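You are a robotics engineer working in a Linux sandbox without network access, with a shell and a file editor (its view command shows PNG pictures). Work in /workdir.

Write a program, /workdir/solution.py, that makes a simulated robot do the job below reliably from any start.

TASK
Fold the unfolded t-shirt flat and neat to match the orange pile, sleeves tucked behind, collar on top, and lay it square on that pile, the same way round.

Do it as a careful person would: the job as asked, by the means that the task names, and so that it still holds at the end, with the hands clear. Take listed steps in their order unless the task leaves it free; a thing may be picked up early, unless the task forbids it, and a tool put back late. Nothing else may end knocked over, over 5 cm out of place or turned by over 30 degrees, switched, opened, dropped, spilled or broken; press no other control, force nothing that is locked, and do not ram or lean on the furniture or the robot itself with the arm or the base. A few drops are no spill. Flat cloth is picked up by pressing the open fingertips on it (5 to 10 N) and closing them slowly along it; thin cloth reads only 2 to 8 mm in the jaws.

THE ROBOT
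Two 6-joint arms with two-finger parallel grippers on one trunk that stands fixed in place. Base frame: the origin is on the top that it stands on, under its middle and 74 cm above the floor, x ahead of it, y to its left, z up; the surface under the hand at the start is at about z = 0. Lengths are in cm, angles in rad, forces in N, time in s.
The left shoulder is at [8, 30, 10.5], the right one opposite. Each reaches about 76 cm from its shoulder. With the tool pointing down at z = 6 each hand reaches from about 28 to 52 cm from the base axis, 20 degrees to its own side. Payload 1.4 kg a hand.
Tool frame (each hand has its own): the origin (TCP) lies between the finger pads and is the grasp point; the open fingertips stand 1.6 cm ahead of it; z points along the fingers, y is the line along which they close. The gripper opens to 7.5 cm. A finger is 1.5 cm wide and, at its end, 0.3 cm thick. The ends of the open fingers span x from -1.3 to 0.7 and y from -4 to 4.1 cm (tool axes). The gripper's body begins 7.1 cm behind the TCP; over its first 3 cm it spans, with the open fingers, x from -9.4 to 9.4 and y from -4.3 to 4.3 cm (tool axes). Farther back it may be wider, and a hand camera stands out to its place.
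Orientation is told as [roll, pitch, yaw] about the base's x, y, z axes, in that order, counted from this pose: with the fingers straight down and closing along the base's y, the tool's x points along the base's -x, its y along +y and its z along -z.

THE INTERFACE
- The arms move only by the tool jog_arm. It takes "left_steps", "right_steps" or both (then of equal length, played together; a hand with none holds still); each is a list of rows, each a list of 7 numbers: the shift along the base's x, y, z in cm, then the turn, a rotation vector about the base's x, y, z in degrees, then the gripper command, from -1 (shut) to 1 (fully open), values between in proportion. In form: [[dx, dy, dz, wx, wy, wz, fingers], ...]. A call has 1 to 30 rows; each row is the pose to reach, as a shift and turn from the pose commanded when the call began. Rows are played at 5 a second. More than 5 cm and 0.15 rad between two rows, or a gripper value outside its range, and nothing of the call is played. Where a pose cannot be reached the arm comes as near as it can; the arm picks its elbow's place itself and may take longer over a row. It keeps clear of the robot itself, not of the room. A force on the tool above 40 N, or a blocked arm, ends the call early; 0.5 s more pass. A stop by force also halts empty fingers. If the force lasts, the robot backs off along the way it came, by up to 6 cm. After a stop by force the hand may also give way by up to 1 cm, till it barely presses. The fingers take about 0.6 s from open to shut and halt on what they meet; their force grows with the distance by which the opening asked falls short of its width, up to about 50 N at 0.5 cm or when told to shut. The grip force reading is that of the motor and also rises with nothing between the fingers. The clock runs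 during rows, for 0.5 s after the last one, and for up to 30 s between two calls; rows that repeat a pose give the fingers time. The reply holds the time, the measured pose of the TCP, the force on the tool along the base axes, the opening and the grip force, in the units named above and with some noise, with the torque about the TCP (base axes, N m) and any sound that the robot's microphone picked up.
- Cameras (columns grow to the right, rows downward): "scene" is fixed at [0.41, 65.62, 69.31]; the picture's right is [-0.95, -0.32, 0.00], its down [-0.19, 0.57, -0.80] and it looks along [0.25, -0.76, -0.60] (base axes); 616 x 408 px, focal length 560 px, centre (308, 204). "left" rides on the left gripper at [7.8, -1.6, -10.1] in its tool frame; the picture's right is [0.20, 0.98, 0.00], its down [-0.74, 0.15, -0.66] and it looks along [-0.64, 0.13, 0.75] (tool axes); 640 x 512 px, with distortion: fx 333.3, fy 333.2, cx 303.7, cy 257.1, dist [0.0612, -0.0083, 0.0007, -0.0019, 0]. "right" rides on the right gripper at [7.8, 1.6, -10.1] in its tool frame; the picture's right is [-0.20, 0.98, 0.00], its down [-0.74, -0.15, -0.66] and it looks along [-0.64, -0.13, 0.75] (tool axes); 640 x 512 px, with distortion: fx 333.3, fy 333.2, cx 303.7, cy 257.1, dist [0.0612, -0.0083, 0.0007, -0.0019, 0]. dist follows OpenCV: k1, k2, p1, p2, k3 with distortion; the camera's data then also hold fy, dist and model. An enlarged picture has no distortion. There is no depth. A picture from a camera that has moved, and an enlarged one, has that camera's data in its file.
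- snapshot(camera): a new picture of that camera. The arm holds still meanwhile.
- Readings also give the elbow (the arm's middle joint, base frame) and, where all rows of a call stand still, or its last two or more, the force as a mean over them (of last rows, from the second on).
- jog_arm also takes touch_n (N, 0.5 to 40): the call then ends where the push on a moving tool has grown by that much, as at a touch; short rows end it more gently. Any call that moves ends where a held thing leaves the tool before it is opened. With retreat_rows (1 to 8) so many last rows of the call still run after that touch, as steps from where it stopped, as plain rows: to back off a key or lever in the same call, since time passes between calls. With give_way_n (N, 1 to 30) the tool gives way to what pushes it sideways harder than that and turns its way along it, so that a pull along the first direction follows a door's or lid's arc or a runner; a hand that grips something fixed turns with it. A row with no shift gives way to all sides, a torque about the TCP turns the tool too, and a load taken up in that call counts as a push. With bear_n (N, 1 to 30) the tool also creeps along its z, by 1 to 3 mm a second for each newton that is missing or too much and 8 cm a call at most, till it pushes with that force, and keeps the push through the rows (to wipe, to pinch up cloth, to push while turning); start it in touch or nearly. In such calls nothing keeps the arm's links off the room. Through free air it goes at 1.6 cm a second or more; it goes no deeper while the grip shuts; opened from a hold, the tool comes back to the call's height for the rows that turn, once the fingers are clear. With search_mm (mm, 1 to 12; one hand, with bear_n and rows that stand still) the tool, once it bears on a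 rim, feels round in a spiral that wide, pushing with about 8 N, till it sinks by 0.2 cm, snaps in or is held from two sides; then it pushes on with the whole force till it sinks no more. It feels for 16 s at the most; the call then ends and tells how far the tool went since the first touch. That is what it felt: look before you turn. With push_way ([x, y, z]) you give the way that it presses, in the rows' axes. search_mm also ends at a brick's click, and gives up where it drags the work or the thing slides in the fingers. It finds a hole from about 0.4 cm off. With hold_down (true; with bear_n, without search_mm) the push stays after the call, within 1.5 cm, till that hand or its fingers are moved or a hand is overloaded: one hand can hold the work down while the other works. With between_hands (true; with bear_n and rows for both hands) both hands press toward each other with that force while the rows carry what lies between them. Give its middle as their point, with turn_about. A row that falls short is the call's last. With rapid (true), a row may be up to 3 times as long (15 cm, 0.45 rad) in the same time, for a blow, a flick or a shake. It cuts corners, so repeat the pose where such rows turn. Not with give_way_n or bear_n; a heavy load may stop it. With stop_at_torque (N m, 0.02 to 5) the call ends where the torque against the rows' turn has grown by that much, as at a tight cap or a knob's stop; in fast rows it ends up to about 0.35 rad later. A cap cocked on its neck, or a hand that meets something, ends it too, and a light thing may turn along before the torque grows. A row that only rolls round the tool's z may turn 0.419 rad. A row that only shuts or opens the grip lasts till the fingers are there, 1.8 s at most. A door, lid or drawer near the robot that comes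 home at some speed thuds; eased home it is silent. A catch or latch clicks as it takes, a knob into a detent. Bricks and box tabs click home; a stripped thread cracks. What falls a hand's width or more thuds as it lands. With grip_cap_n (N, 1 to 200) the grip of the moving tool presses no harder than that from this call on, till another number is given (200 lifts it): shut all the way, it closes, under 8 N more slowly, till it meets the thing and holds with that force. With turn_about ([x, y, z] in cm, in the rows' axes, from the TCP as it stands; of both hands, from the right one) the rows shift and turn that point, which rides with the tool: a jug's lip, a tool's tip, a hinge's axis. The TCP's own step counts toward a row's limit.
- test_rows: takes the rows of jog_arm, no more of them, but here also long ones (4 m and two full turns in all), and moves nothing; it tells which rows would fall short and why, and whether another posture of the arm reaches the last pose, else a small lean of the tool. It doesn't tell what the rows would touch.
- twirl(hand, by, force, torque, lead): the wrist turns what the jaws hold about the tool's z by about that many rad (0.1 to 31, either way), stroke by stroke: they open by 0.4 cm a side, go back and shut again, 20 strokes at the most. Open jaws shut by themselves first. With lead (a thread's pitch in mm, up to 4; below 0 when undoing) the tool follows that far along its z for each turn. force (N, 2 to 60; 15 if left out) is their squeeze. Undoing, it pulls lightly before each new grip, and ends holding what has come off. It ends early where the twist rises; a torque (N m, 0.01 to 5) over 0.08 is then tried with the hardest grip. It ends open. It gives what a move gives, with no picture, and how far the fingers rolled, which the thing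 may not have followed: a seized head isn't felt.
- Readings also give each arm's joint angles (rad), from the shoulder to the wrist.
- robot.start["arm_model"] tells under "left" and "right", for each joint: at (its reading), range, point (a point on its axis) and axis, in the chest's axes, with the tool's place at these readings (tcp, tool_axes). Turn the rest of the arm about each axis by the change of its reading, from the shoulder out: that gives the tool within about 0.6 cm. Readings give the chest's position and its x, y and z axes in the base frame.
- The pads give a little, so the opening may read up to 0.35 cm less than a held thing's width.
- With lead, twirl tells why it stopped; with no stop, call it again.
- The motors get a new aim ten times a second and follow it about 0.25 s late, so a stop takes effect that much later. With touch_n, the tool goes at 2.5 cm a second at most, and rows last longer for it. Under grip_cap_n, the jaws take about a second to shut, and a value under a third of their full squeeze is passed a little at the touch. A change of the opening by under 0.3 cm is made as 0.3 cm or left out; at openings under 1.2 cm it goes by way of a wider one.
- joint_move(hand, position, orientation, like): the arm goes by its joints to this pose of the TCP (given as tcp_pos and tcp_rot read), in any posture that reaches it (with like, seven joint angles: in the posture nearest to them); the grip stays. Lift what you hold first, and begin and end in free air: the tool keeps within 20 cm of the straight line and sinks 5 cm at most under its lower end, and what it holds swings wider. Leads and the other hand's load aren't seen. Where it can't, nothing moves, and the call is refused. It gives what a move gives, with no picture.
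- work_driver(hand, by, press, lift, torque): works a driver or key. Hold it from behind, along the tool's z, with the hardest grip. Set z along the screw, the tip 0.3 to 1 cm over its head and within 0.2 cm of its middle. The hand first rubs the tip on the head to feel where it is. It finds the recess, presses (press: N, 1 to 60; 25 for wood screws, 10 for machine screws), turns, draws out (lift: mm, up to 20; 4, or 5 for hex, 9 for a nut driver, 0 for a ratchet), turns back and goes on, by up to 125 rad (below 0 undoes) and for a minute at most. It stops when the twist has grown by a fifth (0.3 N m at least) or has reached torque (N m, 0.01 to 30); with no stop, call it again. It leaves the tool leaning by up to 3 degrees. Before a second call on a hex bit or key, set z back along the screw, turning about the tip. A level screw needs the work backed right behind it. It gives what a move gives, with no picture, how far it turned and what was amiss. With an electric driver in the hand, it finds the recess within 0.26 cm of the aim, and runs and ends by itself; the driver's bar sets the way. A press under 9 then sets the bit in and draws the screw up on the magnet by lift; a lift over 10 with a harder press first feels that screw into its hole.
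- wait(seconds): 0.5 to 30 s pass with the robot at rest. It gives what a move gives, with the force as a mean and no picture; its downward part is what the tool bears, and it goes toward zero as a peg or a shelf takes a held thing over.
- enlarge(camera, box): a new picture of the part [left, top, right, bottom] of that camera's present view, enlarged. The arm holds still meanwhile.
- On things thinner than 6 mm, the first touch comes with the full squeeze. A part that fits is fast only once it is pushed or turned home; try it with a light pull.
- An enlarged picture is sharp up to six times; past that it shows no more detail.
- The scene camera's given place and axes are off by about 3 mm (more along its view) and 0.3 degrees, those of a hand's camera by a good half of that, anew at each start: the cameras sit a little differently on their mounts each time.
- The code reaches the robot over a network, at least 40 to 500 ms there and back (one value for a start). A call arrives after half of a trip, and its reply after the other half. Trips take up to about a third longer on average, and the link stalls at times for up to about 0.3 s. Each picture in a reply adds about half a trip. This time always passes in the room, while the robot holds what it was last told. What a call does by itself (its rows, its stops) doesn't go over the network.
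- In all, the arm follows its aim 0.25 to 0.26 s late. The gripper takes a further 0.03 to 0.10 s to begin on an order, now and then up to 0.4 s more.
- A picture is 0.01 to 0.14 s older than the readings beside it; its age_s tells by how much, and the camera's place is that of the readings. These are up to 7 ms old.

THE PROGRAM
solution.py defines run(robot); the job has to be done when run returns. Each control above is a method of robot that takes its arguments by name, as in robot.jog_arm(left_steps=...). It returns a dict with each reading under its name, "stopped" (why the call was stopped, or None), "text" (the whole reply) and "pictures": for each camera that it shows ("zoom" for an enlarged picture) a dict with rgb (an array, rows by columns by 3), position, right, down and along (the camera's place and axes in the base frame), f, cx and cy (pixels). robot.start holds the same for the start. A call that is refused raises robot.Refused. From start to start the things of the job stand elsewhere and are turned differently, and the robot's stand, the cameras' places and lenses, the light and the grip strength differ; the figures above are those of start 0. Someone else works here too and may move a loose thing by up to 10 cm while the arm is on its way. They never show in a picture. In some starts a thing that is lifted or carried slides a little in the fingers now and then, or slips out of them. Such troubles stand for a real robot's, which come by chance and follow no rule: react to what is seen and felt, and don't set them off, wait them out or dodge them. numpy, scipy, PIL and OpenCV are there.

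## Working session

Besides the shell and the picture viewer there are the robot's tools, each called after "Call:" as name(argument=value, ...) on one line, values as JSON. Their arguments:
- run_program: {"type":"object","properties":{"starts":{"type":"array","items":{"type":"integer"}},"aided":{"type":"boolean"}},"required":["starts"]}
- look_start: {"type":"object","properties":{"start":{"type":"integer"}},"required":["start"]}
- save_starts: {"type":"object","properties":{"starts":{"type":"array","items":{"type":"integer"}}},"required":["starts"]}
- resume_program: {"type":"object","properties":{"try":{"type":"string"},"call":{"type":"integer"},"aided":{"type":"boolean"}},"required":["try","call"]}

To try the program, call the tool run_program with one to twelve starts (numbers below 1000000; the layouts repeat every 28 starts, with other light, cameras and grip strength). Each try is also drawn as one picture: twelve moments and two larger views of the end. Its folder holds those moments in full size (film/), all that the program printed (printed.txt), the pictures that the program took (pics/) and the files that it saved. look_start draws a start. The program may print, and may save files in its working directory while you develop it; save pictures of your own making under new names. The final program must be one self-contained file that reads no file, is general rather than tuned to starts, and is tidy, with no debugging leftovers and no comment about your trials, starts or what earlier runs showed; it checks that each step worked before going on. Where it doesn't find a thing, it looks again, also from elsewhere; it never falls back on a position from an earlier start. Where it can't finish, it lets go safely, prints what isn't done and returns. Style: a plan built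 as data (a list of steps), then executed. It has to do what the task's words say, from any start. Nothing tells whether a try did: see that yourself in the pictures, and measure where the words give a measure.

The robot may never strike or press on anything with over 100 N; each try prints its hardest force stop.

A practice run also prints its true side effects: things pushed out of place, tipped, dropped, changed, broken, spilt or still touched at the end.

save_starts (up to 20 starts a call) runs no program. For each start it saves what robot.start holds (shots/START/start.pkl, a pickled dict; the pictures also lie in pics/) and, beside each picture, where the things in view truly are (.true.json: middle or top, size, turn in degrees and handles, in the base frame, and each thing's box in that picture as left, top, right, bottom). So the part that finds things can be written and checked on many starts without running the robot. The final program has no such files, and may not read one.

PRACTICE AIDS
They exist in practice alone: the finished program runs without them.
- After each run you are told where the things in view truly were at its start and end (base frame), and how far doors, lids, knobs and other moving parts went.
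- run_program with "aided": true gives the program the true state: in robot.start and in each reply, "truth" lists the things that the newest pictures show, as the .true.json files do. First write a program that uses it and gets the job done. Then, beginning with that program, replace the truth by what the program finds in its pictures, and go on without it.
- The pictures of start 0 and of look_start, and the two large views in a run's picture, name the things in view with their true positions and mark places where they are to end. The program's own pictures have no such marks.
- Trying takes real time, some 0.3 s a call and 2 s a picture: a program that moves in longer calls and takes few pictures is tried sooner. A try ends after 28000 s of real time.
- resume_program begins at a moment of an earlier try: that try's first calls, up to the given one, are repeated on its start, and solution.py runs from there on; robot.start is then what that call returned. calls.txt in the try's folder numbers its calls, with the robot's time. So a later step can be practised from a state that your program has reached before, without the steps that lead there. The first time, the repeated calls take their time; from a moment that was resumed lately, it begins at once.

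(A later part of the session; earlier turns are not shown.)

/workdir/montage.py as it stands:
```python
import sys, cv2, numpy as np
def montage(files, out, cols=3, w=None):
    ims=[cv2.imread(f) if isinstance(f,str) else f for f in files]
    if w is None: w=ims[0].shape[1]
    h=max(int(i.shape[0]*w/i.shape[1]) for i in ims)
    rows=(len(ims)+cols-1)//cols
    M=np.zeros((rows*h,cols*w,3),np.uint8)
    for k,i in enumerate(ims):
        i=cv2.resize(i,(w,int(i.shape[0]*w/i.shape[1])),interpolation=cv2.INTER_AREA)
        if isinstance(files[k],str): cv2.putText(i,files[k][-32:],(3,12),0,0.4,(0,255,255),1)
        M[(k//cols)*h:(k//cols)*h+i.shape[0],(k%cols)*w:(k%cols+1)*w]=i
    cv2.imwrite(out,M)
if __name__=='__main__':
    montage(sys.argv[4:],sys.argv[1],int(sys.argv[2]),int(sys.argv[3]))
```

View /tmp/m.png

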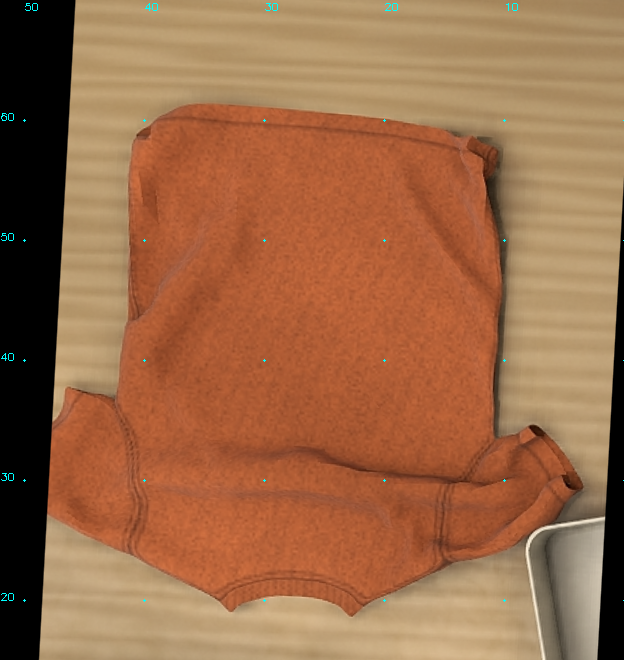

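```bash
cd /workdir; ls; ls runs | tail -5; cat dev/base.py
```

```text
dev
kin.py
montage.py
pics
runs
shots
solution.py
start0
024_start27
025_start27
026_start27
027_start27
028_start27
import numpy as np, time, json, pickle, cv2
from scipy.spatial.transform import Rotation as Rot

def log(*a):
    with open('log.txt','a') as f: print(*a,file=f)
STRICT=True
HANDS = ("left", "right")
SIDE = {"left": 1.0, "right": -1.0}
DOWN = np.diag([-1.0, 1.0, -1.0])
UPPER, FORE, CRANK, WRIST = 26.4, 25.22, 0.24, 7.4
TCP_OFF = np.array([4.4, 0.0, 16.63])
Q_LO = np.array([-2.55, -1.53, 0.04, -1.53, -1.53, -2.05])
Q_HI = np.array([2.55, 2.05, 3.05, 1.53, 1.53, 2.05])

def rot(axis, deg):
    return Rot.from_euler(axis, deg, degrees=True).as_matrix()

def tool(yaw=0, lean=0, roll=0, spin=0):
    """heading yaw, fingers leaning outward by lean, sideways by roll, and spun about themselves"""
    return rot("z", yaw) @ rot("y", -lean) @ rot("x", roll) @ rot("z", spin) @ DOWN

def foot(h):
    return np.array([6.0, 30.0 * SIDE[h], 10.5])

def fk(h, q):
    yaw, a, b, c, roll, spin = q
    ang = np.array([a, a + b - CRANK, a + b + c])
    L = np.array([UPPER, FORE, WRIST])
    r, z = 2.0 + L @ np.sin(ang), L @ np.cos(ang)
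    R = tool(*np.degrees([yaw, np.pi - ang[2], roll, spin]))
    return foot(h) + [r * np.cos(yaw), r * np.sin(yaw), z] + R @ TCP_OFF, R

def ik(h, p, R):
    w = np.asarray(p, float) - R @ TCP_OFF - foot(h)
    yaw = np.arctan2(w[1], w[0])
    pitch, roll, spin = Rot.from_matrix(rot("z", -np.degrees(yaw)) @ R @ DOWN).as_euler("YXZ")
    last = np.pi + pitch
    r, z = np.hypot(w[0], w[1]) - 2.0 - WRIST * np.sin(last), w[2] - WRIST * np.cos(last)
    c = (r * r + z * z - UPPER ** 2 - FORE ** 2) / (2 * UPPER * FORE)
    if abs(c) > 1:
        return None
    bend = np.arccos(c)
    a = np.arctan2(r, z) - np.arctan2(FORE * np.sin(bend), UPPER + FORE * c)
    return np.array([yaw, a, bend + CRANK, last - a - bend - CRANK, roll, spin])

def margin(h, p, R):
    q = ik(h, p, R)
    return -9.0 if q is None else float(min((q - Q_LO).min(), (Q_HI - q).min()))

def heading(h, p):
    d = np.asarray(p)[:2] - foot(h)[:2]
    return np.degrees(np.arctan2(d[1], d[0]))

class Arms:
    def __init__(s, robot):
        s.robot = robot
        s.last = robot.start
        s.cmd = {h: s.read(h) for h in HANDS}
        s.grip = {h: 1.0 if s.last[h+'_finger_gap']>6 else -1.0 for h in HANDS}
    def read(s, h):
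        return np.array(s.last[h + "_tcp_pos"], float), Rot.from_euler("xyz", s.last[h + "_tcp_rot"]).as_matrix() @ DOWN
    def go(s, speed=18, turn=38, hold=0, n=None, joint=False, **kw):
        goal = {h: kw.pop(h) for h in HANDS if h in kw}
        fn = {}
        need = 1
        for h, g in goal.items():
            p0, R0 = s.cmd[h]
            if margin(h,g[0],g[1])<0: print('UNREACH',h,g[0],ik(h,g[0],g[1]))
            if joint:
                q0, q1 = ik(h, p0, R0), ik(h, g[0], g[1])
                fn[h] = lambda t, h=h, q0=q0, q1=q1: fk(h, q0 + t * (q1 - q0))
            else:
                w = Rot.from_matrix(g[1] @ R0.T).as_rotvec()
                fn[h] = lambda t, p0=p0, R0=R0, w=w, g=g: (p0 + t * (np.array(g[0]) - p0), Rot.from_rotvec(w * t).as_matrix() @ R0)
            S = [fn[h](t) for t in np.linspace(0, 1, 11)]
            for (a, A), (b, B) in zip(S, S[1:]):
                need = max(need, np.linalg.norm(a - b) / speed * 50, np.degrees(Rot.from_matrix(A @ B.T).magnitude()) / turn * 50)
        n = n or int(np.ceil(need))
        path = {}
        for h, g in goal.items():
            gr = g[2] if len(g) > 2 else s.grip[h]
            ts = list(np.arange(1, n + 1) / n) + [1] * hold
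            path[h] = [(*fn[h](t), s.grip[h] + t * (gr - s.grip[h])) for t in ts]
        return s.play(path, **kw)
    def play(s, path, **kw):
        n = len(next(iter(path.values())))
        for i in range(0, n, 30):
            args = {}
            for h, rows in path.items():
                p0, R0 = s.cmd[h]
                args[h + "_steps"] = [[*map(float, p - p0), *map(float, Rot.from_matrix(R @ R0.T).as_rotvec(degrees=True)), float(np.clip(g,-1,1))] for p, R, g in rows[i:i + 30]]
            t=time.time(); t0=s.last['time']
            s.last = s.robot.jog_arm(**args, **kw)
            for h, rows in path.items():
                p, R, g = rows[i:i + 30][-1]
                s.cmd[h] = (p, R); s.grip[h] = g
                log(f"t={s.last['time']} real {time.time()-t:.1f}/{s.last['time']-t0:.1f}",h,'cmd',np.round(p,1),'at',s.last[h+'_tcp_pos'],'F',s.last[h+'_force'],'gap',s.last[h+'_finger_gap'],s.last[h+'_grip_force'])
            extra=[l for l in s.last['text'].split('\n') if not l.startswith(('left_','right_','time','chest','left joints','right joints'))]
            extra=[l for l in extra if not l.startswith(('hardest','stops so'))]
            if extra: print('   >>',s.last['time'],extra)
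            if STRICT and (s.last['stopped'] or 'out of reach' in s.last['text']): raise SystemExit
            if s.last["stopped"] or 'out of reach' in s.last['text']:
                for h in path: s.cmd[h] = s.read(h)
                break
        return s.last
    def snap(s,c):
        r=s.robot.snapshot(camera=c)
        for t in r.get('truth',[]):
            if t['name']=='orange t-shirt': log('   shirt',{k:t[k] for k in ('own_corners','neck','lies_open','top_z')})
        return r['pictures'][c]

CAM={'left':(np.array([7.8,-1.6,-10.1]),np.array([[.202,.979,0],[-.738,.152,-.657],[-.643,.133,.754]])),'right':(np.array([7.8,1.6,-10.1]),np.array([[-.202,.979,0],[-.738,-.152,-.657],[-.643,-.133,.754]]))}
def fk_many(h,Q):
    ang=np.stack([Q[:,1],Q[:,1]+Q[:,2]-CRANK,Q[:,1]+Q[:,2]+Q[:,3]],1);L=np.array([UPPER,FORE,WRIST])
    r,z=2+np.sin(ang)@L,np.cos(ang)@L
    R=(Rot.from_euler('z',Q[:,0])*Rot.from_euler('YXZ',np.c_[ang[:,2]-np.pi,Q[:,4],Q[:,5]])).as_matrix()@DOWN
    return foot(h)+np.c_[r*np.cos(Q[:,0]),r*np.sin(Q[:,0]),z]+R@TCP_OFF,R
def view_pose(h,c,rx,ry,vmax=230,sign=1):
    pts=np.array([[c[0]+a*rx,c[1]+b*ry,0] for a,b in ((1,0),(-1,0),(0,1),(0,-1),(.8,.8),(-.8,.8),(.8,-.8),(-.8,-.8))])
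    rng=np.random.default_rng(0)
    mean=np.array([np.radians(heading(h,c)),0,1.3,1.4,-.4*sign,1.5*sign]);sd=np.array([.6,.3,.4,.2,.5,.6])
    for it in range(14):
        Q=np.clip(mean+sd*rng.standard_normal((1000,6)),Q_LO+.08,Q_HI-.08)
        Q[:,1]=np.maximum(Q[:,1],-.35)
        p,R=fk_many(h,Q);C=p+R@CAM[h][0];d=(pts[None]-C[:,None])@R@CAM[h][1].T
        zz=np.maximum(d[...,2],1);u=d[...,0]/zz*333+304;v=d[...,1]/zz*333+257
        out=np.maximum(0,np.maximum(np.maximum(15-u,u-625),np.maximum(15-v,v-vmax))).sum(1)
        f=out*.1+np.hypot(*(C[:,:2]-c[:2]).T)/np.maximum(C[:,2],1)*50+.1*C[:,2]+np.maximum(0,22-p[:,2])*5+np.maximum(0,20-np.hypot(*(p-foot(h))[:,:2].T))*5
        best=Q[np.argsort(f)[:60]];mean=best.mean(0);sd=best.std(0)*1.2+1e-3
    return fk(h,best[0])
def project(p,P):
    d=np.asarray(P,float)-p['position']
    z=d@p['along'];zz=np.maximum(z,1e-3)
    x=d@p['right']/zz;y=d@p['down']/zz
    r2=x*x+y*y
    if 'dist' in p:
        k1,k2,p1,p2,k3=p['dist'];s=1+k1*r2+k2*r2*r2+k3*r2**3
        x,y=x*s+2*p1*x*y+p2*(r2+2*x*x),y*s+p1*(r2+2*y*y)+2*p2*x*y
    uv=np.stack([p['cx']+p['f']*x,p['cy']+p.get('fy',p['f'])*y],-1)
    uv[(z<1)|(r2>3)]=-1e4
    return uv
def zoom(a,h,p,c,rx,ry):
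    uv=project(p,[[c[0]+i*rx,c[1]+j*ry,0] for i,j in ((1,0),(-1,0),(0,1),(0,-1),(.8,.8),(-.8,.8),(.8,-.8),(-.8,-.8))])
    lo=np.clip(uv.min(0),0,[600,470]);hi=np.clip(uv.max(0),30,[640,512])
    r=a.robot.enlarge(camera=h,box=[int(lo[0]),int(lo[1]),int(hi[0]),int(hi[1])])
    return r['pictures']['zoom']
def truth(a,c='scene'):
    r=a.robot.snapshot(camera=c)
    for t in r.get('truth',[]):
        if t['name']=='orange t-shirt':
            log('   shirt',{k:t[k] for k in ('own_corners','neck','lies_open','top_z')});return t
def pinch(a,h,p,R,gap=4.0,force=6):
    g=gap/3.75-1
    tip=R[:,2]*1.6
    a.go(**{h:(np.r_[p[:2],9]-tip,R,g)},joint=True)
    a.go(**{h:(np.r_[p[:2],1.0]-tip,R,g)},speed=10)
    a.snap(h)
    P=a.cmd[h][0]
    a.play({h:[(P,R,g)]*5+[(P,R,-1)]*2},bear_n=force,push_way=[0,0,-1])
    a.cmd[h]=a.read(h)
    a.snap(h)
def aim(h,p,lean=0,spin=0,roll=0,slack=0.06):
    hd=heading(h,p)
    for d in sorted(range(-90,140,3),key=abs):
        R=tool(hd,lean+d,roll,spin)
        if margin(h,p,R)>slack: return np.array(p,float),R
    print('NO AIM',h,p)
L_,R_='left','right'
def pinch(a,h,p,lean=10,spin=0,gap=3.5,force=6,up=9):
    g=gap/3.75-1
    _,R=aim(h,np.r_[p[:2],2.5],lean,spin)
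    tip=R[:,2]*1.6
    _,R1=aim(h,np.r_[p[:2],up]-tip,lean,spin)
    a.go(**{h:(np.r_[p[:2],up]-tip,R1,g)},joint=True,speed=22,turn=40)
    a.go(**{h:(np.r_[p[:2],1.2]-tip,R,g)},speed=12)
    P=a.cmd[h][0]
    a.play({h:[(P,R,g)]*5+[(P,R,-1)]*1},bear_n=force,push_way=[0,0,-1])
    a.cmd[h]=(a.read(h)[0],R)
def pair(c,z,ang,half,lean,spin=(0,0)):
    u=np.array([-np.sin(np.radians(ang)),np.cos(np.radians(ang))])
    return {L_:aim(L_,np.r_[np.array(c)+u*half,z],lean,spin[0]),R_:aim(R_,np.r_[np.array(c)-u*half,z],lean,spin[1])}
def park(a):
    a.go(right=([38,-20,25],tool(20,40)),joint=True,speed=22,turn=40)
def overhead(a,c,r=26):
    c=np.array(c,float)
    a.go(left=(*view_pose(L_,c,r,r,vmax=220),1),joint=True,hold=2,speed=24,turn=42)
    p=a.snap(L_)
    return p
def sweep(a,keys,n,**kw):
    """keys: list of dicts {h:(p,R)}; n rows between consecutive keys"""
    path={h:[] for h in keys[0]}
    for h in path:
        p0,R0=a.cmd[h]
        for k,m in zip(keys,n):
            p1,R1=k[h][:2];w=Rot.from_matrix(R1@R0.T).as_rotvec()
            for t in np.arange(1,m+1)/m: path[h].append((p0+t*(p1-p0),Rot.from_rotvec(w*t).as_matrix()@R0,a.grip[h]))
            p0,R0=p1,R1
    return a.play(path,**kw)
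def release(a,hs=HANDS,up=10,g=0.0):
    a.go(**{h:(*a.cmd[h],g) for h in hs},n=1)
    a.go(**{h:aim(h,a.cmd[h][0]+[0,0,up],20) for h in hs})
def look(a,box=(200,0,500,200)):
    a.robot.enlarge(camera='scene',box=list(box))
def level(h,p,close,slack=0.08,tilt0=0,prefer=0):
    """fingers closing along the horizontal direction `close` (deg), tilted about it as little as possible"""
    hd=heading(h,p);best=None
    for yaw in (close-90,close+90):
        off=(yaw-hd+180)%360-180
        for t in range(-60,61,2):
            for r in (0,-4,4,-8,8,-14,14,-20,20,-28,28):
                c=abs(t-tilt0*np.cos(np.radians(off)))+3*abs(r)+abs(off-prefer)*.1
                if best and c>=best[0]: continue
                R=tool(yaw,t,r)
                if margin(h,p,R)>slack: best=(c,R,yaw,t,r)
    if best is None: print('NO LEVEL',h,p)
    log('level',h,np.round(p,1),best[2:])
    return best[1]
def pinch(a,h,p,close,gap=3.0,force=6,up=8,z=0,prefer=0):
    g=gap/3.75-1
    R=level(h,np.r_[p[:2],z+up-3],close,prefer=prefer)
    tip=R[:,2]*1.6
    top=np.r_[p[:2],z+up]-tip
    R1=R if margin(h,top,R)>0.02 else level(h,top,close,prefer=prefer)
    a.go(**{h:(top,R1,g)},joint=True,speed=22,turn=40)
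    a.go(**{h:(np.r_[p[:2],z+1.2]-tip,R,g)},speed=12)
    P=a.cmd[h][0]
    a.play({h:[(P,R,g)]*5+[(P,R,-1)]*1},bear_n=force,push_way=[0,0,-1])
    a.cmd[h]=(a.read(h)[0],R)
def tilt(h,p,R,axis,want,slack=0.05):
    """R turned about the horizontal `axis` direction (deg) by the feasible angle nearest to want"""
    u=np.array([np.cos(np.radians(axis)),np.sin(np.radians(axis)),0])
    for d in sorted(range(-120,120,3),key=abs):
        R1=Rot.from_rotvec(u*(want+d),degrees=True).as_matrix()@R
        if margin(h,p,R1)>slack: return np.array(p,float),R1
    print('NO TILT',h,p)
    return aim(h,p,40)
def fit(h,p,R,slack=0.05):
    """nearest reachable orientation"""
    hd=np.radians(heading(h,p));u=np.array([np.sin(hd),-np.cos(hd),0])
    for d in sorted(range(-90,130,2),key=abs):
        R1=Rot.from_rotvec(u*d,degrees=True).as_matrix()@R
        q=ik(h,p,R1)
        if q is None: continue
        ex=q[5]-np.clip(q[5],Q_LO[5]+slack+.03,Q_HI[5]-slack-.03)
        R1=R1@rot('z',np.degrees(ex))
        if margin(h,p,R1)>slack: return np.array(p,float),R1
    print('NO FIT',h,p)
def pinch(a,h,p,close,gap=3.0,force=6,up=8,z=0,prefer=0,rows=1,pics=False,**kw):
    g=gap/3.75-1
    R=level(h,np.r_[p[:2],z+up-3],close,prefer=prefer)
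    tip=R[:,2]*1.6
    top=np.r_[p[:2],z+up]-tip
    a.go(**{h:(*fit(h,top,R),g)},joint=True,speed=22,turn=40)
    a.go(**{h:(np.r_[p[:2],z+.6]-tip,R,g)},speed=12)
    P=a.cmd[h][0]
    if pics: a.snap(h)
    a.play({h:[(P,R,g)]*5+[(P,R,g+(-1-g)*(i+1)/rows) for i in range(rows)]},bear_n=force,push_way=[0,0,-1],**kw)
    a.cmd[h]=(a.read(h)[0],R)
    if pics: a.snap(h)
def grab(a,h,p,close,gap=3.5,rows=3,**kw):
    for i in range(3):
        pinch(a,h,p,close,gap=gap+i*.7,rows=rows,**kw)
        if a.last[h+'_finger_gap']>.12: return True
        print('pinch miss',h,p)
        a.go(**{h:fit(h,a.cmd[h][0]+[0,0,3],a.cmd[h][1])})
def turned(R,axis,deg):
    return Rot.from_rotvec(np.array([np.cos(np.radians(axis)),np.sin(np.radians(axis)),0])*deg,degrees=True).as_matrix()@R
def sweep(a,keys,speed=15,turn=36,hold=0,**kw):
    path={h:[] for h in keys[0]};cur={h:a.cmd[h] for h in path}
    for k in keys:
        W={h:Rot.from_matrix(k[h][1]@cur[h][1].T).as_rotvec() for h in path}
        m=int(np.ceil(max(max(np.linalg.norm(k[h][0]-cur[h][0])/speed,np.degrees(np.linalg.norm(W[h]))/turn) for h in path)*5+1e-6))
        for h in path:
            p0,R0=cur[h]
            for t in np.arange(1,m+1)/m: path[h].append((p0+t*(k[h][0]-p0),Rot.from_rotvec(W[h]*t).as_matrix()@R0,a.grip[h]))
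            cur[h]=k[h][:2]
    for h in path: path[h]+=path[h][-1:]*hold
    return a.play(path,**kw)
def release(a,hs=HANDS,up=8,g=-0.4):
    a.go(**{h:(*a.cmd[h],g) for h in hs},n=1)
    a.go(**{h:fit(h,a.cmd[h][0]+[0,0,up],a.cmd[h][1]) for h in hs})
def arc(a,h,p1,height,zend=2.6,tilt=0,speed=10,n=6):
    p0,R0=a.cmd[h];d=np.r_[np.array(p1)-p0[:2],0];ax=np.degrees(np.arctan2(d[1],d[0]))+90
    keys=[]
    for t in np.arange(1,n+1)/n:
        s=(1-np.cos(np.pi*t))/2
        p=p0+d*s;p[2]=p0[2]+(zend-p0[2])*s+height*np.sin(np.pi*t)
        keys.append({h:fit(h,p,turned(R0,ax,-tilt*s))})
    sweep(a,keys,speed=speed,hold=1)
def side_look(a):
    a.go(left=aim(L_,[30,62,22],30),joint=True,speed=20,turn=38)
    look(a,(290,0,470,170))
def line(c,z,ang,half,leanmin=0):
    """both hands on a line with direction ang (right->left), closing across it; z of finger tips"""
    u=np.array([np.cos(np.radians(ang)),np.sin(np.radians(ang))]);out={}
    for h in HANDS:
        tip=np.r_[np.array(c)+u*half*SIDE[h],z]
        p,R=fit(h,tip+[0,0,1.6],tool(ang))
        out[h]=fit(h,tip-R[:,2]*1.6,R,0.03)
    return out
_rng=np.random.default_rng(0)
_D=_rng.standard_normal((1500,3));_D*=(_rng.uniform(0,1,1500)**.7*np.radians(100)/np.linalg.norm(_D,axis=1))[:,None]
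_D=np.r_[np.zeros((1,3)),_D[np.argsort(np.linalg.norm(_D,axis=1))]]
def near(h,tip,R,slack=0.05):
    tip=np.array(tip,float)
    ok=lambda R1:margin(h,tip-R1[:,2]*1.6,R1)>slack
    best=None
    for d in _D:
        if ok(Rot.from_rotvec(d).as_matrix()@R): best=d;break
    if best is None: print('NO NEAR',tip);raise SystemExit
    for s in (.2,.1,.05,.02):
        for d in best+_rng.standard_normal((80,3))*s:
            if np.linalg.norm(d)<np.linalg.norm(best) and ok(Rot.from_rotvec(d).as_matrix()@R): best=d
    R1=Rot.from_rotvec(best).as_matrix()@R
    log('near',tip,np.degrees(best).round())
    return {h:(tip-R1[:,2]*1.6,R1)}
```

```bash
cd /workdir; cat dev/tv.py dev/view.py dev/layouts.py; cat dev/calib4.py; ls dev; ls shots/27 shots/27/pics
```

```text
import sys; sys.path.insert(0,'/workdir/dev')
from view import *
# usage: tv.py x0 x1 y0 y1 s files...
x0,x1,y0,y1,s=map(float,sys.argv[1:6])
ims=[top(load(f),x=(x0,x1),y=(y0,y1),s=s) for f in sys.argv[6:]]
n=min(len(ims),max(1,int(1900//ims[0].shape[1])))
while len(ims)%n: ims.append(ims[0]*0)
cv2.imwrite('/tmp/m.png',np.vstack([np.hstack(ims[i:i+n]) for i in range(0,len(ims),n)]))
import numpy as np, cv2, json
def load(path):
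    p=json.load(open(path[:-4]+'.json'))
    for k in ('position','right','down','along'): p[k]=np.array(p[k])
    p['rgb']=cv2.imread(path)[:,:,::-1].copy()
    return p
def project(p,P):
    d=np.asarray(P,float)-p['position']
    z=d@p['along'];zz=np.maximum(z,1e-3)
    x=d@p['right']/zz;y=d@p['down']/zz
    r2=x*x+y*y
    if 'dist' in p:
        k1,k2,p1,p2,k3=p['dist'];s=1+k1*r2+k2*r2*r2+k3*r2**3
        x,y=x*s+2*p1*x*y+p2*(r2+2*x*x),y*s+p1*(r2+2*y*y)+2*p2*x*y
    uv=np.stack([p['cx']+p['f']*x,p['cy']+p.get('fy',p['f'])*y],-1)
    uv[(z<1)|(r2>3)]=-1e4
    return uv
def ray(p,uv):
    K=np.array([[p['f'],0,p['cx']],[0,p.get('fy',p['f']),p['cy']],[0,0,1]])
    n=cv2.undistortPoints(np.array(uv,float).reshape(-1,1,2),K,np.array(p.get('dist',[0]*5),float)).reshape(-1,2)
    return n[:,:1]*p['right']+n[:,1:]*p['down']+p['along']
def ground(p,uv,z=0):
    r=ray(p,uv);return p['position']+r*((z-p['position'][2])/r[:,2:])
def top(p,x=(-10,70),y=(-50,110),z=0,s=6,grid=True):
    X,Y=np.meshgrid(np.arange(x[1],x[0],-1/s),np.arange(y[1],y[0],-1/s),indexing='ij')
    uv=project(p,np.stack([X,Y,X*0+z],-1)).astype(np.float32)
    im=cv2.remap(p['rgb'],uv[...,0],uv[...,1],cv2.INTER_LINEAR)[:,:,::-1].copy()
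    if grid:
        for a in range(int(np.ceil(x[0]/10))*10,int(x[1]),10):
            for b in range(int(np.ceil(y[0]/10))*10,int(y[1]),10):
                cv2.circle(im,(int((y[1]-b)*s),int((x[1]-a)*s)),1,(255,255,0),-1)
            cv2.putText(im,str(a),(0,int((x[1]-a)*s)),0,.35,(255,255,0))
        for b in range(int(np.ceil(y[0]/10))*10,int(y[1]),10): cv2.putText(im,str(b),(int((y[1]-b)*s),10),0,.35,(255,255,0))
    return im
import json,glob,numpy as np,cv2,pickle
def things(s):
    T={}
    for f in sorted(glob.glob(f'/workdir/shots/{s}/pics/*.true.json')):
        for t in json.load(open(f))['things']:
            if 'size' in t: T[t['name']+str(round(t['centre'][2]))]=t
    return T
def rect(t):
    a=np.radians(t['yaw']);u=np.array([np.cos(a),np.sin(a)]);v=np.array([-u[1],u[0]])
    return np.array([np.array(t['centre'][:2])+i*u*t['size'][0]/2+j*v*t['size'][1]/2 for i,j in ((1,1),(1,-1),(-1,-1),(-1,1))])
if __name__=='__main__':
    S=5;ims={o:np.full((85*S,150*S,3),255,np.uint8) for o in (0,10,20)}
    px=lambda P:np.int32(np.c_[(100-P[:,1])*S,(75-P[:,0])*S])
    for s in range(28):
        T=things(s)
        o=10 if s in (1,7,9,17,26) else 20 if s in (2,5,13,15,16,18,24) else 0
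        for k,t in T.items():
            cv2.polylines(ims[o],[px(rect(t))],True,(0,120,255) if 'folded' in k else (90,90,90),1)
        print(s,o,[(k[:7],t['centre'][:2],t['yaw']) for k,t in T.items() if 'laundry' in k or k.endswith('shirt3')])
    for o,im in ims.items():
        for y in (30,-30):
            for r in (22,60): cv2.circle(im,tuple(map(int,px(np.array([[6,y]]))[0])),r*S,(0,160,0),1)
        for x in range(0,71,10):
            for y in range(-40,101,10): cv2.circle(im,tuple(map(int,px(np.array([[x,y]]))[0])),1,(255,0,0),-1)
            cv2.putText(im,str(x),(0,(75-x)*S),0,.35,(255,0,0))
        for y in range(-40,101,10): cv2.putText(im,str(y),((100-y)*S,10),0,.35,(255,0,0))
    cv2.imwrite('/tmp/m.png',np.vstack([np.hstack([ims[0],ims[10]]),np.hstack([ims[20],ims[20]*0])]))
import sys; sys.path.insert(0,'/workdir/dev'); sys.path.insert(0,'/workdir')
from view import *
from base import *
from scipy.optimize import least_squares
from scipy.ndimage import map_coordinates
S=5.;X0,X1,Y0,Y1=-6,70,-42,80
GX,GY=np.meshgrid(np.arange(X0,X1,1/S),np.arange(Y0,Y1,1/S),indexing='ij')
G=np.stack([GX,GY,GX*0],-1)
def wood(p):
    f=cv2.GaussianBlur(p['rgb'],(0,0),1).astype(np.float32)+2
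    a=np.log(f[...,0]/f[...,1]);b=np.log(f[...,1]/f[...,2])
    m=(a>.12)&(a<.4)&(b>.25)&(b<.75)&(f[...,0]>80)
    return cv2.erode(m.astype(np.uint8),np.ones((7,7)),borderValue=0)
def band(p):
    uv=project(p,G).astype(np.float32)
    g=cv2.remap(np.log(p['rgb'].astype(np.float32).mean(2)+5),uv[...,0],uv[...,1],cv2.INTER_LINEAR)
    m=cv2.remap(wood(p),uv[...,0],uv[...,1],cv2.INTER_NEAREST).astype(np.float32)
    B=lambda s:cv2.GaussianBlur(g*m,(0,0),s)/(cv2.GaussianBlur(m,(0,0),s)+1e-6)
    m2=cv2.erode(m,np.ones((7,7)))
    return np.clip(B(1.1)-B(4.5),-.06,.06)*m2,m2
def fit(e,ref,refm):
    p=e['pic'];h=e['hand'];tcp=np.array(e['last'][h+'_tcp_pos'])
    b,m=band(p)
    m=m*(np.linalg.norm(G-p['position'],axis=2)<3.2*p['position'][2])
    i,j=np.nonzero(m)
    if len(i)<3000: return None
    k=np.random.default_rng(0).choice(len(i),6000)
    v=b[i[k],j[k]];d=G[i[k],j[k]]-p['position']
    def pts(x,n):
        R=Rot.from_rotvec(x[:3],degrees=True).as_matrix()
        C=tcp+R@(p['position']-tcp)+x[3:];r=d[:n]@R.T
        P=C-r*(C[2]/np.minimum(r[:,2:],-1))
        return (P[:,0]-X0)*S,(P[:,1]-Y0)*S
    def score(x,n=1500):
        a,c=pts(x,n);a=np.clip(a+.5,0,ref.shape[0]-1).astype(int);c=np.clip(c+.5,0,ref.shape[1]-1).astype(int)
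        r=ref[a,c];return r@v[:n]/np.sqrt((r@r+1e-9)*(v[:n]@v[:n]))
    rng=np.random.default_rng(1)
    X=np.c_[rng.uniform(-7,7,(6000,3)),rng.normal(0,.4,(6000,3))]
    sc=np.array([score(x) for x in X]);out=[]
    def res(x):
        a,c=pts(x,6000);r=map_coordinates(ref,[a,c],order=1);w=map_coordinates(refm,[a,c],order=1)
        return np.r_[(r-v*w)/.02,x[3:]*.5]
    for x in X[np.argsort(-sc)[:12]]:
        r=least_squares(res,x,diff_step=None,max_nfev=25,x_scale=1.)
        out.append((score(r.x,6000),r))
    out.sort(key=lambda t:-t[0]);r=out[0][1]
    sd=np.sqrt(np.diag(np.linalg.inv(r.jac.T@r.jac)))*2
    return out[0][0],r.x,sd
if __name__=='__main__':
    L=pickle.load(open(sys.argv[1]+'/log.pkl','rb'))
    B=[band(e['pic']) for e in L[:5]]
    w=sum(m for b,m in B);ref=sum(b for b,m in B)/np.maximum(w,1);refm=(w>0).astype(np.float32)
    OUT=[]
    for e in L[5:]:
        r=fit(e,ref,refm);h=e['hand']
        R=Rot.from_euler('xyz',e['last'][h+'_tcp_rot']).as_matrix()@DOWN
        q=ik(h,e['last'][h+'_tcp_pos'],R)
        if r is None: continue
        OUT.append((h,q,R,r))
        print(h[0],q.round(2),f'{r[0]:.2f}','rot',r[1][:3].round(1),'tool',(R.T@r[1][:3]).round(1),'tr',r[1][3:].round(1),'sd',r[2].round(1),flush=True)
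    pickle.dump(OUT,open(sys.argv[1]+'/fit.pkl','wb'))
base.py
calib1.py
calib2.py
calib3.py
calib4.py
layouts.py
tv.py
view.py
shots/27:
pics
start.pkl

shots/27/pics:
000_left.json
000_left.png
000_left.true.json
000_right.json
000_right.png
000_right.true.json
000_scene.json
000_scene.png
000_scene.true.json
```

```bash
cd /workdir; python3 dev/layouts.py; cat shots/27/pics/000_scene.true.json | head -c 3000
```

```text
0 0 [('laundry', [20.7, 0.0], -95.0)]
1 10 [('laundry', [21.6, -11.1], -102.0)]
2 20 [('laundry', [21.7, -25.0], -96.0)]
3 0 [('laundry', [19.2, -3.1], -110.0)]
4 0 [('laundry', [21.4, -3.5], -104.0)]
5 20 [('folded ', [26.3, 40.1], -86.0), ('laundry', [21.8, -21.4], -89.0)]
6 0 [('laundry', [20.8, -3.4], -76.0)]
7 10 [('laundry', [23.6, -17.1], -96.0), ('folded ', [21.9, 50.7], -72.0)]
8 0 [('laundry', [19.7, -0.9], -81.0)]
9 10 [('laundry', [20.9, -12.5], -95.0)]
10 0 [('laundry', [19.2, -2.2], -75.0)]
11 0 [('laundry', [19.0, -4.7], -85.0)]
12 0 [('laundry', [20.5, -4.1], -103.0)]
13 20 [('laundry', [21.3, -26.9], -88.0)]
14 0 [('laundry', [20.4, -7.5], -78.0)]
15 20 [('laundry', [22.3, -26.7], -86.0)]
16 20 [('folded ', [26.0, 42.2], -93.0), ('laundry', [23.3, -19.5], -84.0)]
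17 10 [('laundry', [22.9, -13.1], -97.0), ('folded ', [21.8, 50.8], -64.0)]
18 20 [('folded ', [27.1, 41.3], -90.0), ('laundry', [22.4, -25.1], -82.0)]
19 0 [('laundry', [21.7, -3.1], -98.0)]
20 0 [('laundry', [19.8, -4.3], -107.0)]
21 0 [('laundry', [20.4, -6.2], -94.0)]
22 0 [('laundry', [19.4, -4.5], -105.0)]
23 0 [('laundry', [21.2, -0.9], -77.0)]
24 20 [('laundry', [21.5, -25.2], -84.0), ('folded ', [19.0, 53.4], -91.0)]
25 0 [('laundry', [21.2, -7.8], -77.0)]
26 10 [('laundry', [22.5, -18.1], -87.0)]
27 0 [('laundry', [20.6, -8.0], -81.0)]
{"time_s": 0.0, "things": [{"name": "orange t-shirt", "centre": [20.2, -8.1, 3.9], "corners": [[13.6, 1.2, 0.8], [16.1, -14.9, 5.0], [27.3, -15.3, 1.8], [22.1, 1.7, 0.9]], "top_z": 11.5, "own_corners": [[21.4, -2.8, 0.5], [22.0, -9.3, 0.6], [23.6, -16.1, 0.5], [15.0, -2.1, 0.5]], "lies_open": 0.17, "neck": [21.6, -13.5, 4.5], "box": [249, 171, 317, 247]}, {"name": "red napkin", "centre": [43.3, -31.1, 2.0], "corners": [[35.8, -24.8, 1.0], [36.0, -38.1, 2.3], [51.3, -37.0, 0.7], [51.2, -24.7, 0.5]], "top_z": 5.6, "own_corners": [[35.5, -36.4, 2.3], [51.3, -37.0, 0.7], [51.2, -24.7, 0.5], [35.8, -24.8, 1.0]], "lies_open": 0.24, "box": [346, 265, 398, 307]}, {"name": "napkin tub", "centre": [43.3, -24.5, 3.0], "size": [28.0, 16.6, 6.0], "yaw": -90.0, "tilt": 0, "foot_top_z": [0.0, 6.0], "box": [339, 210, 411, 308]}, {"name": "green napkin", "centre": [43.4, -17.8, 2.0], "corners": [[35.4, -12.8, 0.5], [36.3, -26.6, 0.6], [50.9, -25.8, 0.6], [51.2, -11.7, 2.5]], "top_z": 5.3, "own_corners": [[36.3, -26.6, 0.6], [50.9, -25.8, 0.6], [51.2, -12.2, 0.7], [35.4, -12.8, 0.5]], "lies_open": 0.27, "box": [343, 212, 404, 275]}, {"name": "laundry tub", "centre": [20.6, -8.0, 3.5], "size": [28.0, 16.6, 7.0], "yaw": -81.0, "tilt": 0, "foot_top_z":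 [0.0, 7.0], "box": [239, 146, 326, 268]}]}
```

View /tmp/m.png

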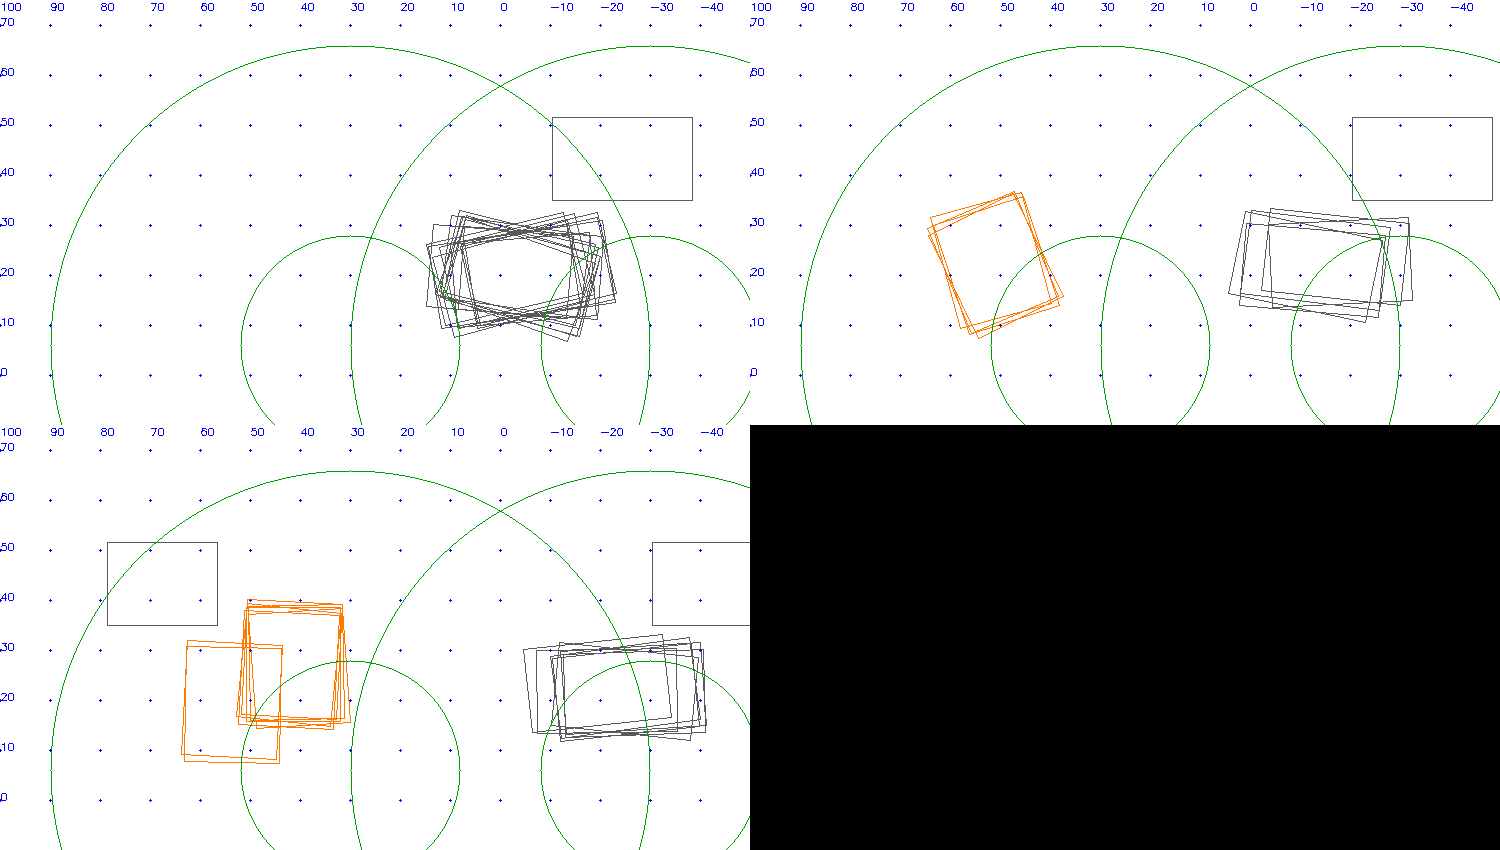

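Call:
look_start(start=27)

```text
time: 0.0
left_tcp_pos: [39.72, 29.78, 13.2]
left_tcp_rot: [-0.002, 0.004, 0.002]
left_force: [0.3, 0.1, -0.5]
left_moment: [-0.03, -0.01, 0.0]
left_finger_gap: 7.49
left_grip_force: 0.1
left_joint angles: [0.005, 0.435, 0.0, 1.265, 1.443, 1.569, 0.007]
left_elbow: [19.1, 29.91, 34.39]
right_tcp_pos: [39.96, -29.78, 13.05]
right_tcp_rot: [0.003, -0.007, -0.002]
right_force: [-0.6, 0.4, 0.8]
right_moment: [-0.03, -0.02, -0.02]
right_finger_gap: 7.49
right_grip_force: 0.0
right_joint angles: [0.003, 0.435, 0.0, 1.272, 1.429, 1.567, 0.007]
right_elbow: [19.1, -29.92, 34.52]
chest position: [-0.01, -0.0, 10.5]
chest axes: [[1.0, 0.0, 0.0], [0.0, 1.0, 0.0], [0.0, 0.0, 1.0]]
pictures: runs/029_start27/pics/000_scene.png, runs/029_start27/pics/000_right.png, runs/029_start27/pics/000_left.png
```

```bash
cd /workdir; python3 montage.py /tmp/m.png 3 620 runs/029_start27/pics/000_scene.png runs/029_start27/pics/000_left.png runs/029_start27/pics/000_right.png; ls runs/025_start27 runs/025_start27/pics runs/028_start27/pics; cat solution.py | sed -n '/^def run/,$p'
```

```text
runs/025_start27:
calls.txt
film
film.png
log.txt
pics
printed.txt
solution.py

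runs/025_start27/pics:
141_scene.json
141_scene.png
147_zoom.json
147_zoom.png
153_scene.json
153_scene.png
154_left.json
154_left.png
155_right.json
155_right.png
157_scene.json
157_scene.png
159_scene.json
159_scene.png
164_zoom.json
164_zoom.png
165_scene.json
165_scene.png

runs/028_start27/pics:
129_scene.json
129_scene.png
131_scene.json
131_scene.png
138_zoom.json
138_zoom.png
139_scene.json
139_scene.png
def run(robot):
    a=Arms(robot)
    sp={L_:36,R_:33}
    def two(c,z,half,lean,ang=-6,dz=1.5):
        u=np.array([-np.sin(np.radians(ang)),np.cos(np.radians(ang))])
        return {h:aim(h,np.r_[np.array(c)+u*half*SIDE[h],z-dz*SIDE[h]],lean,sp[h]) for h in HANDS}
    sweep(a,[two((61,21),40,14.8,75)],hold=4)
    truth(a)
    sweep(a,[two((61-35*t,21+7*t),39-36*t**1.2,14.6,75-65*t,dz=1.5*(1-t)) for t in (.25,.5,.75,1)])
    release(a)
    park(a)
    side_look(a);truth(a)
```

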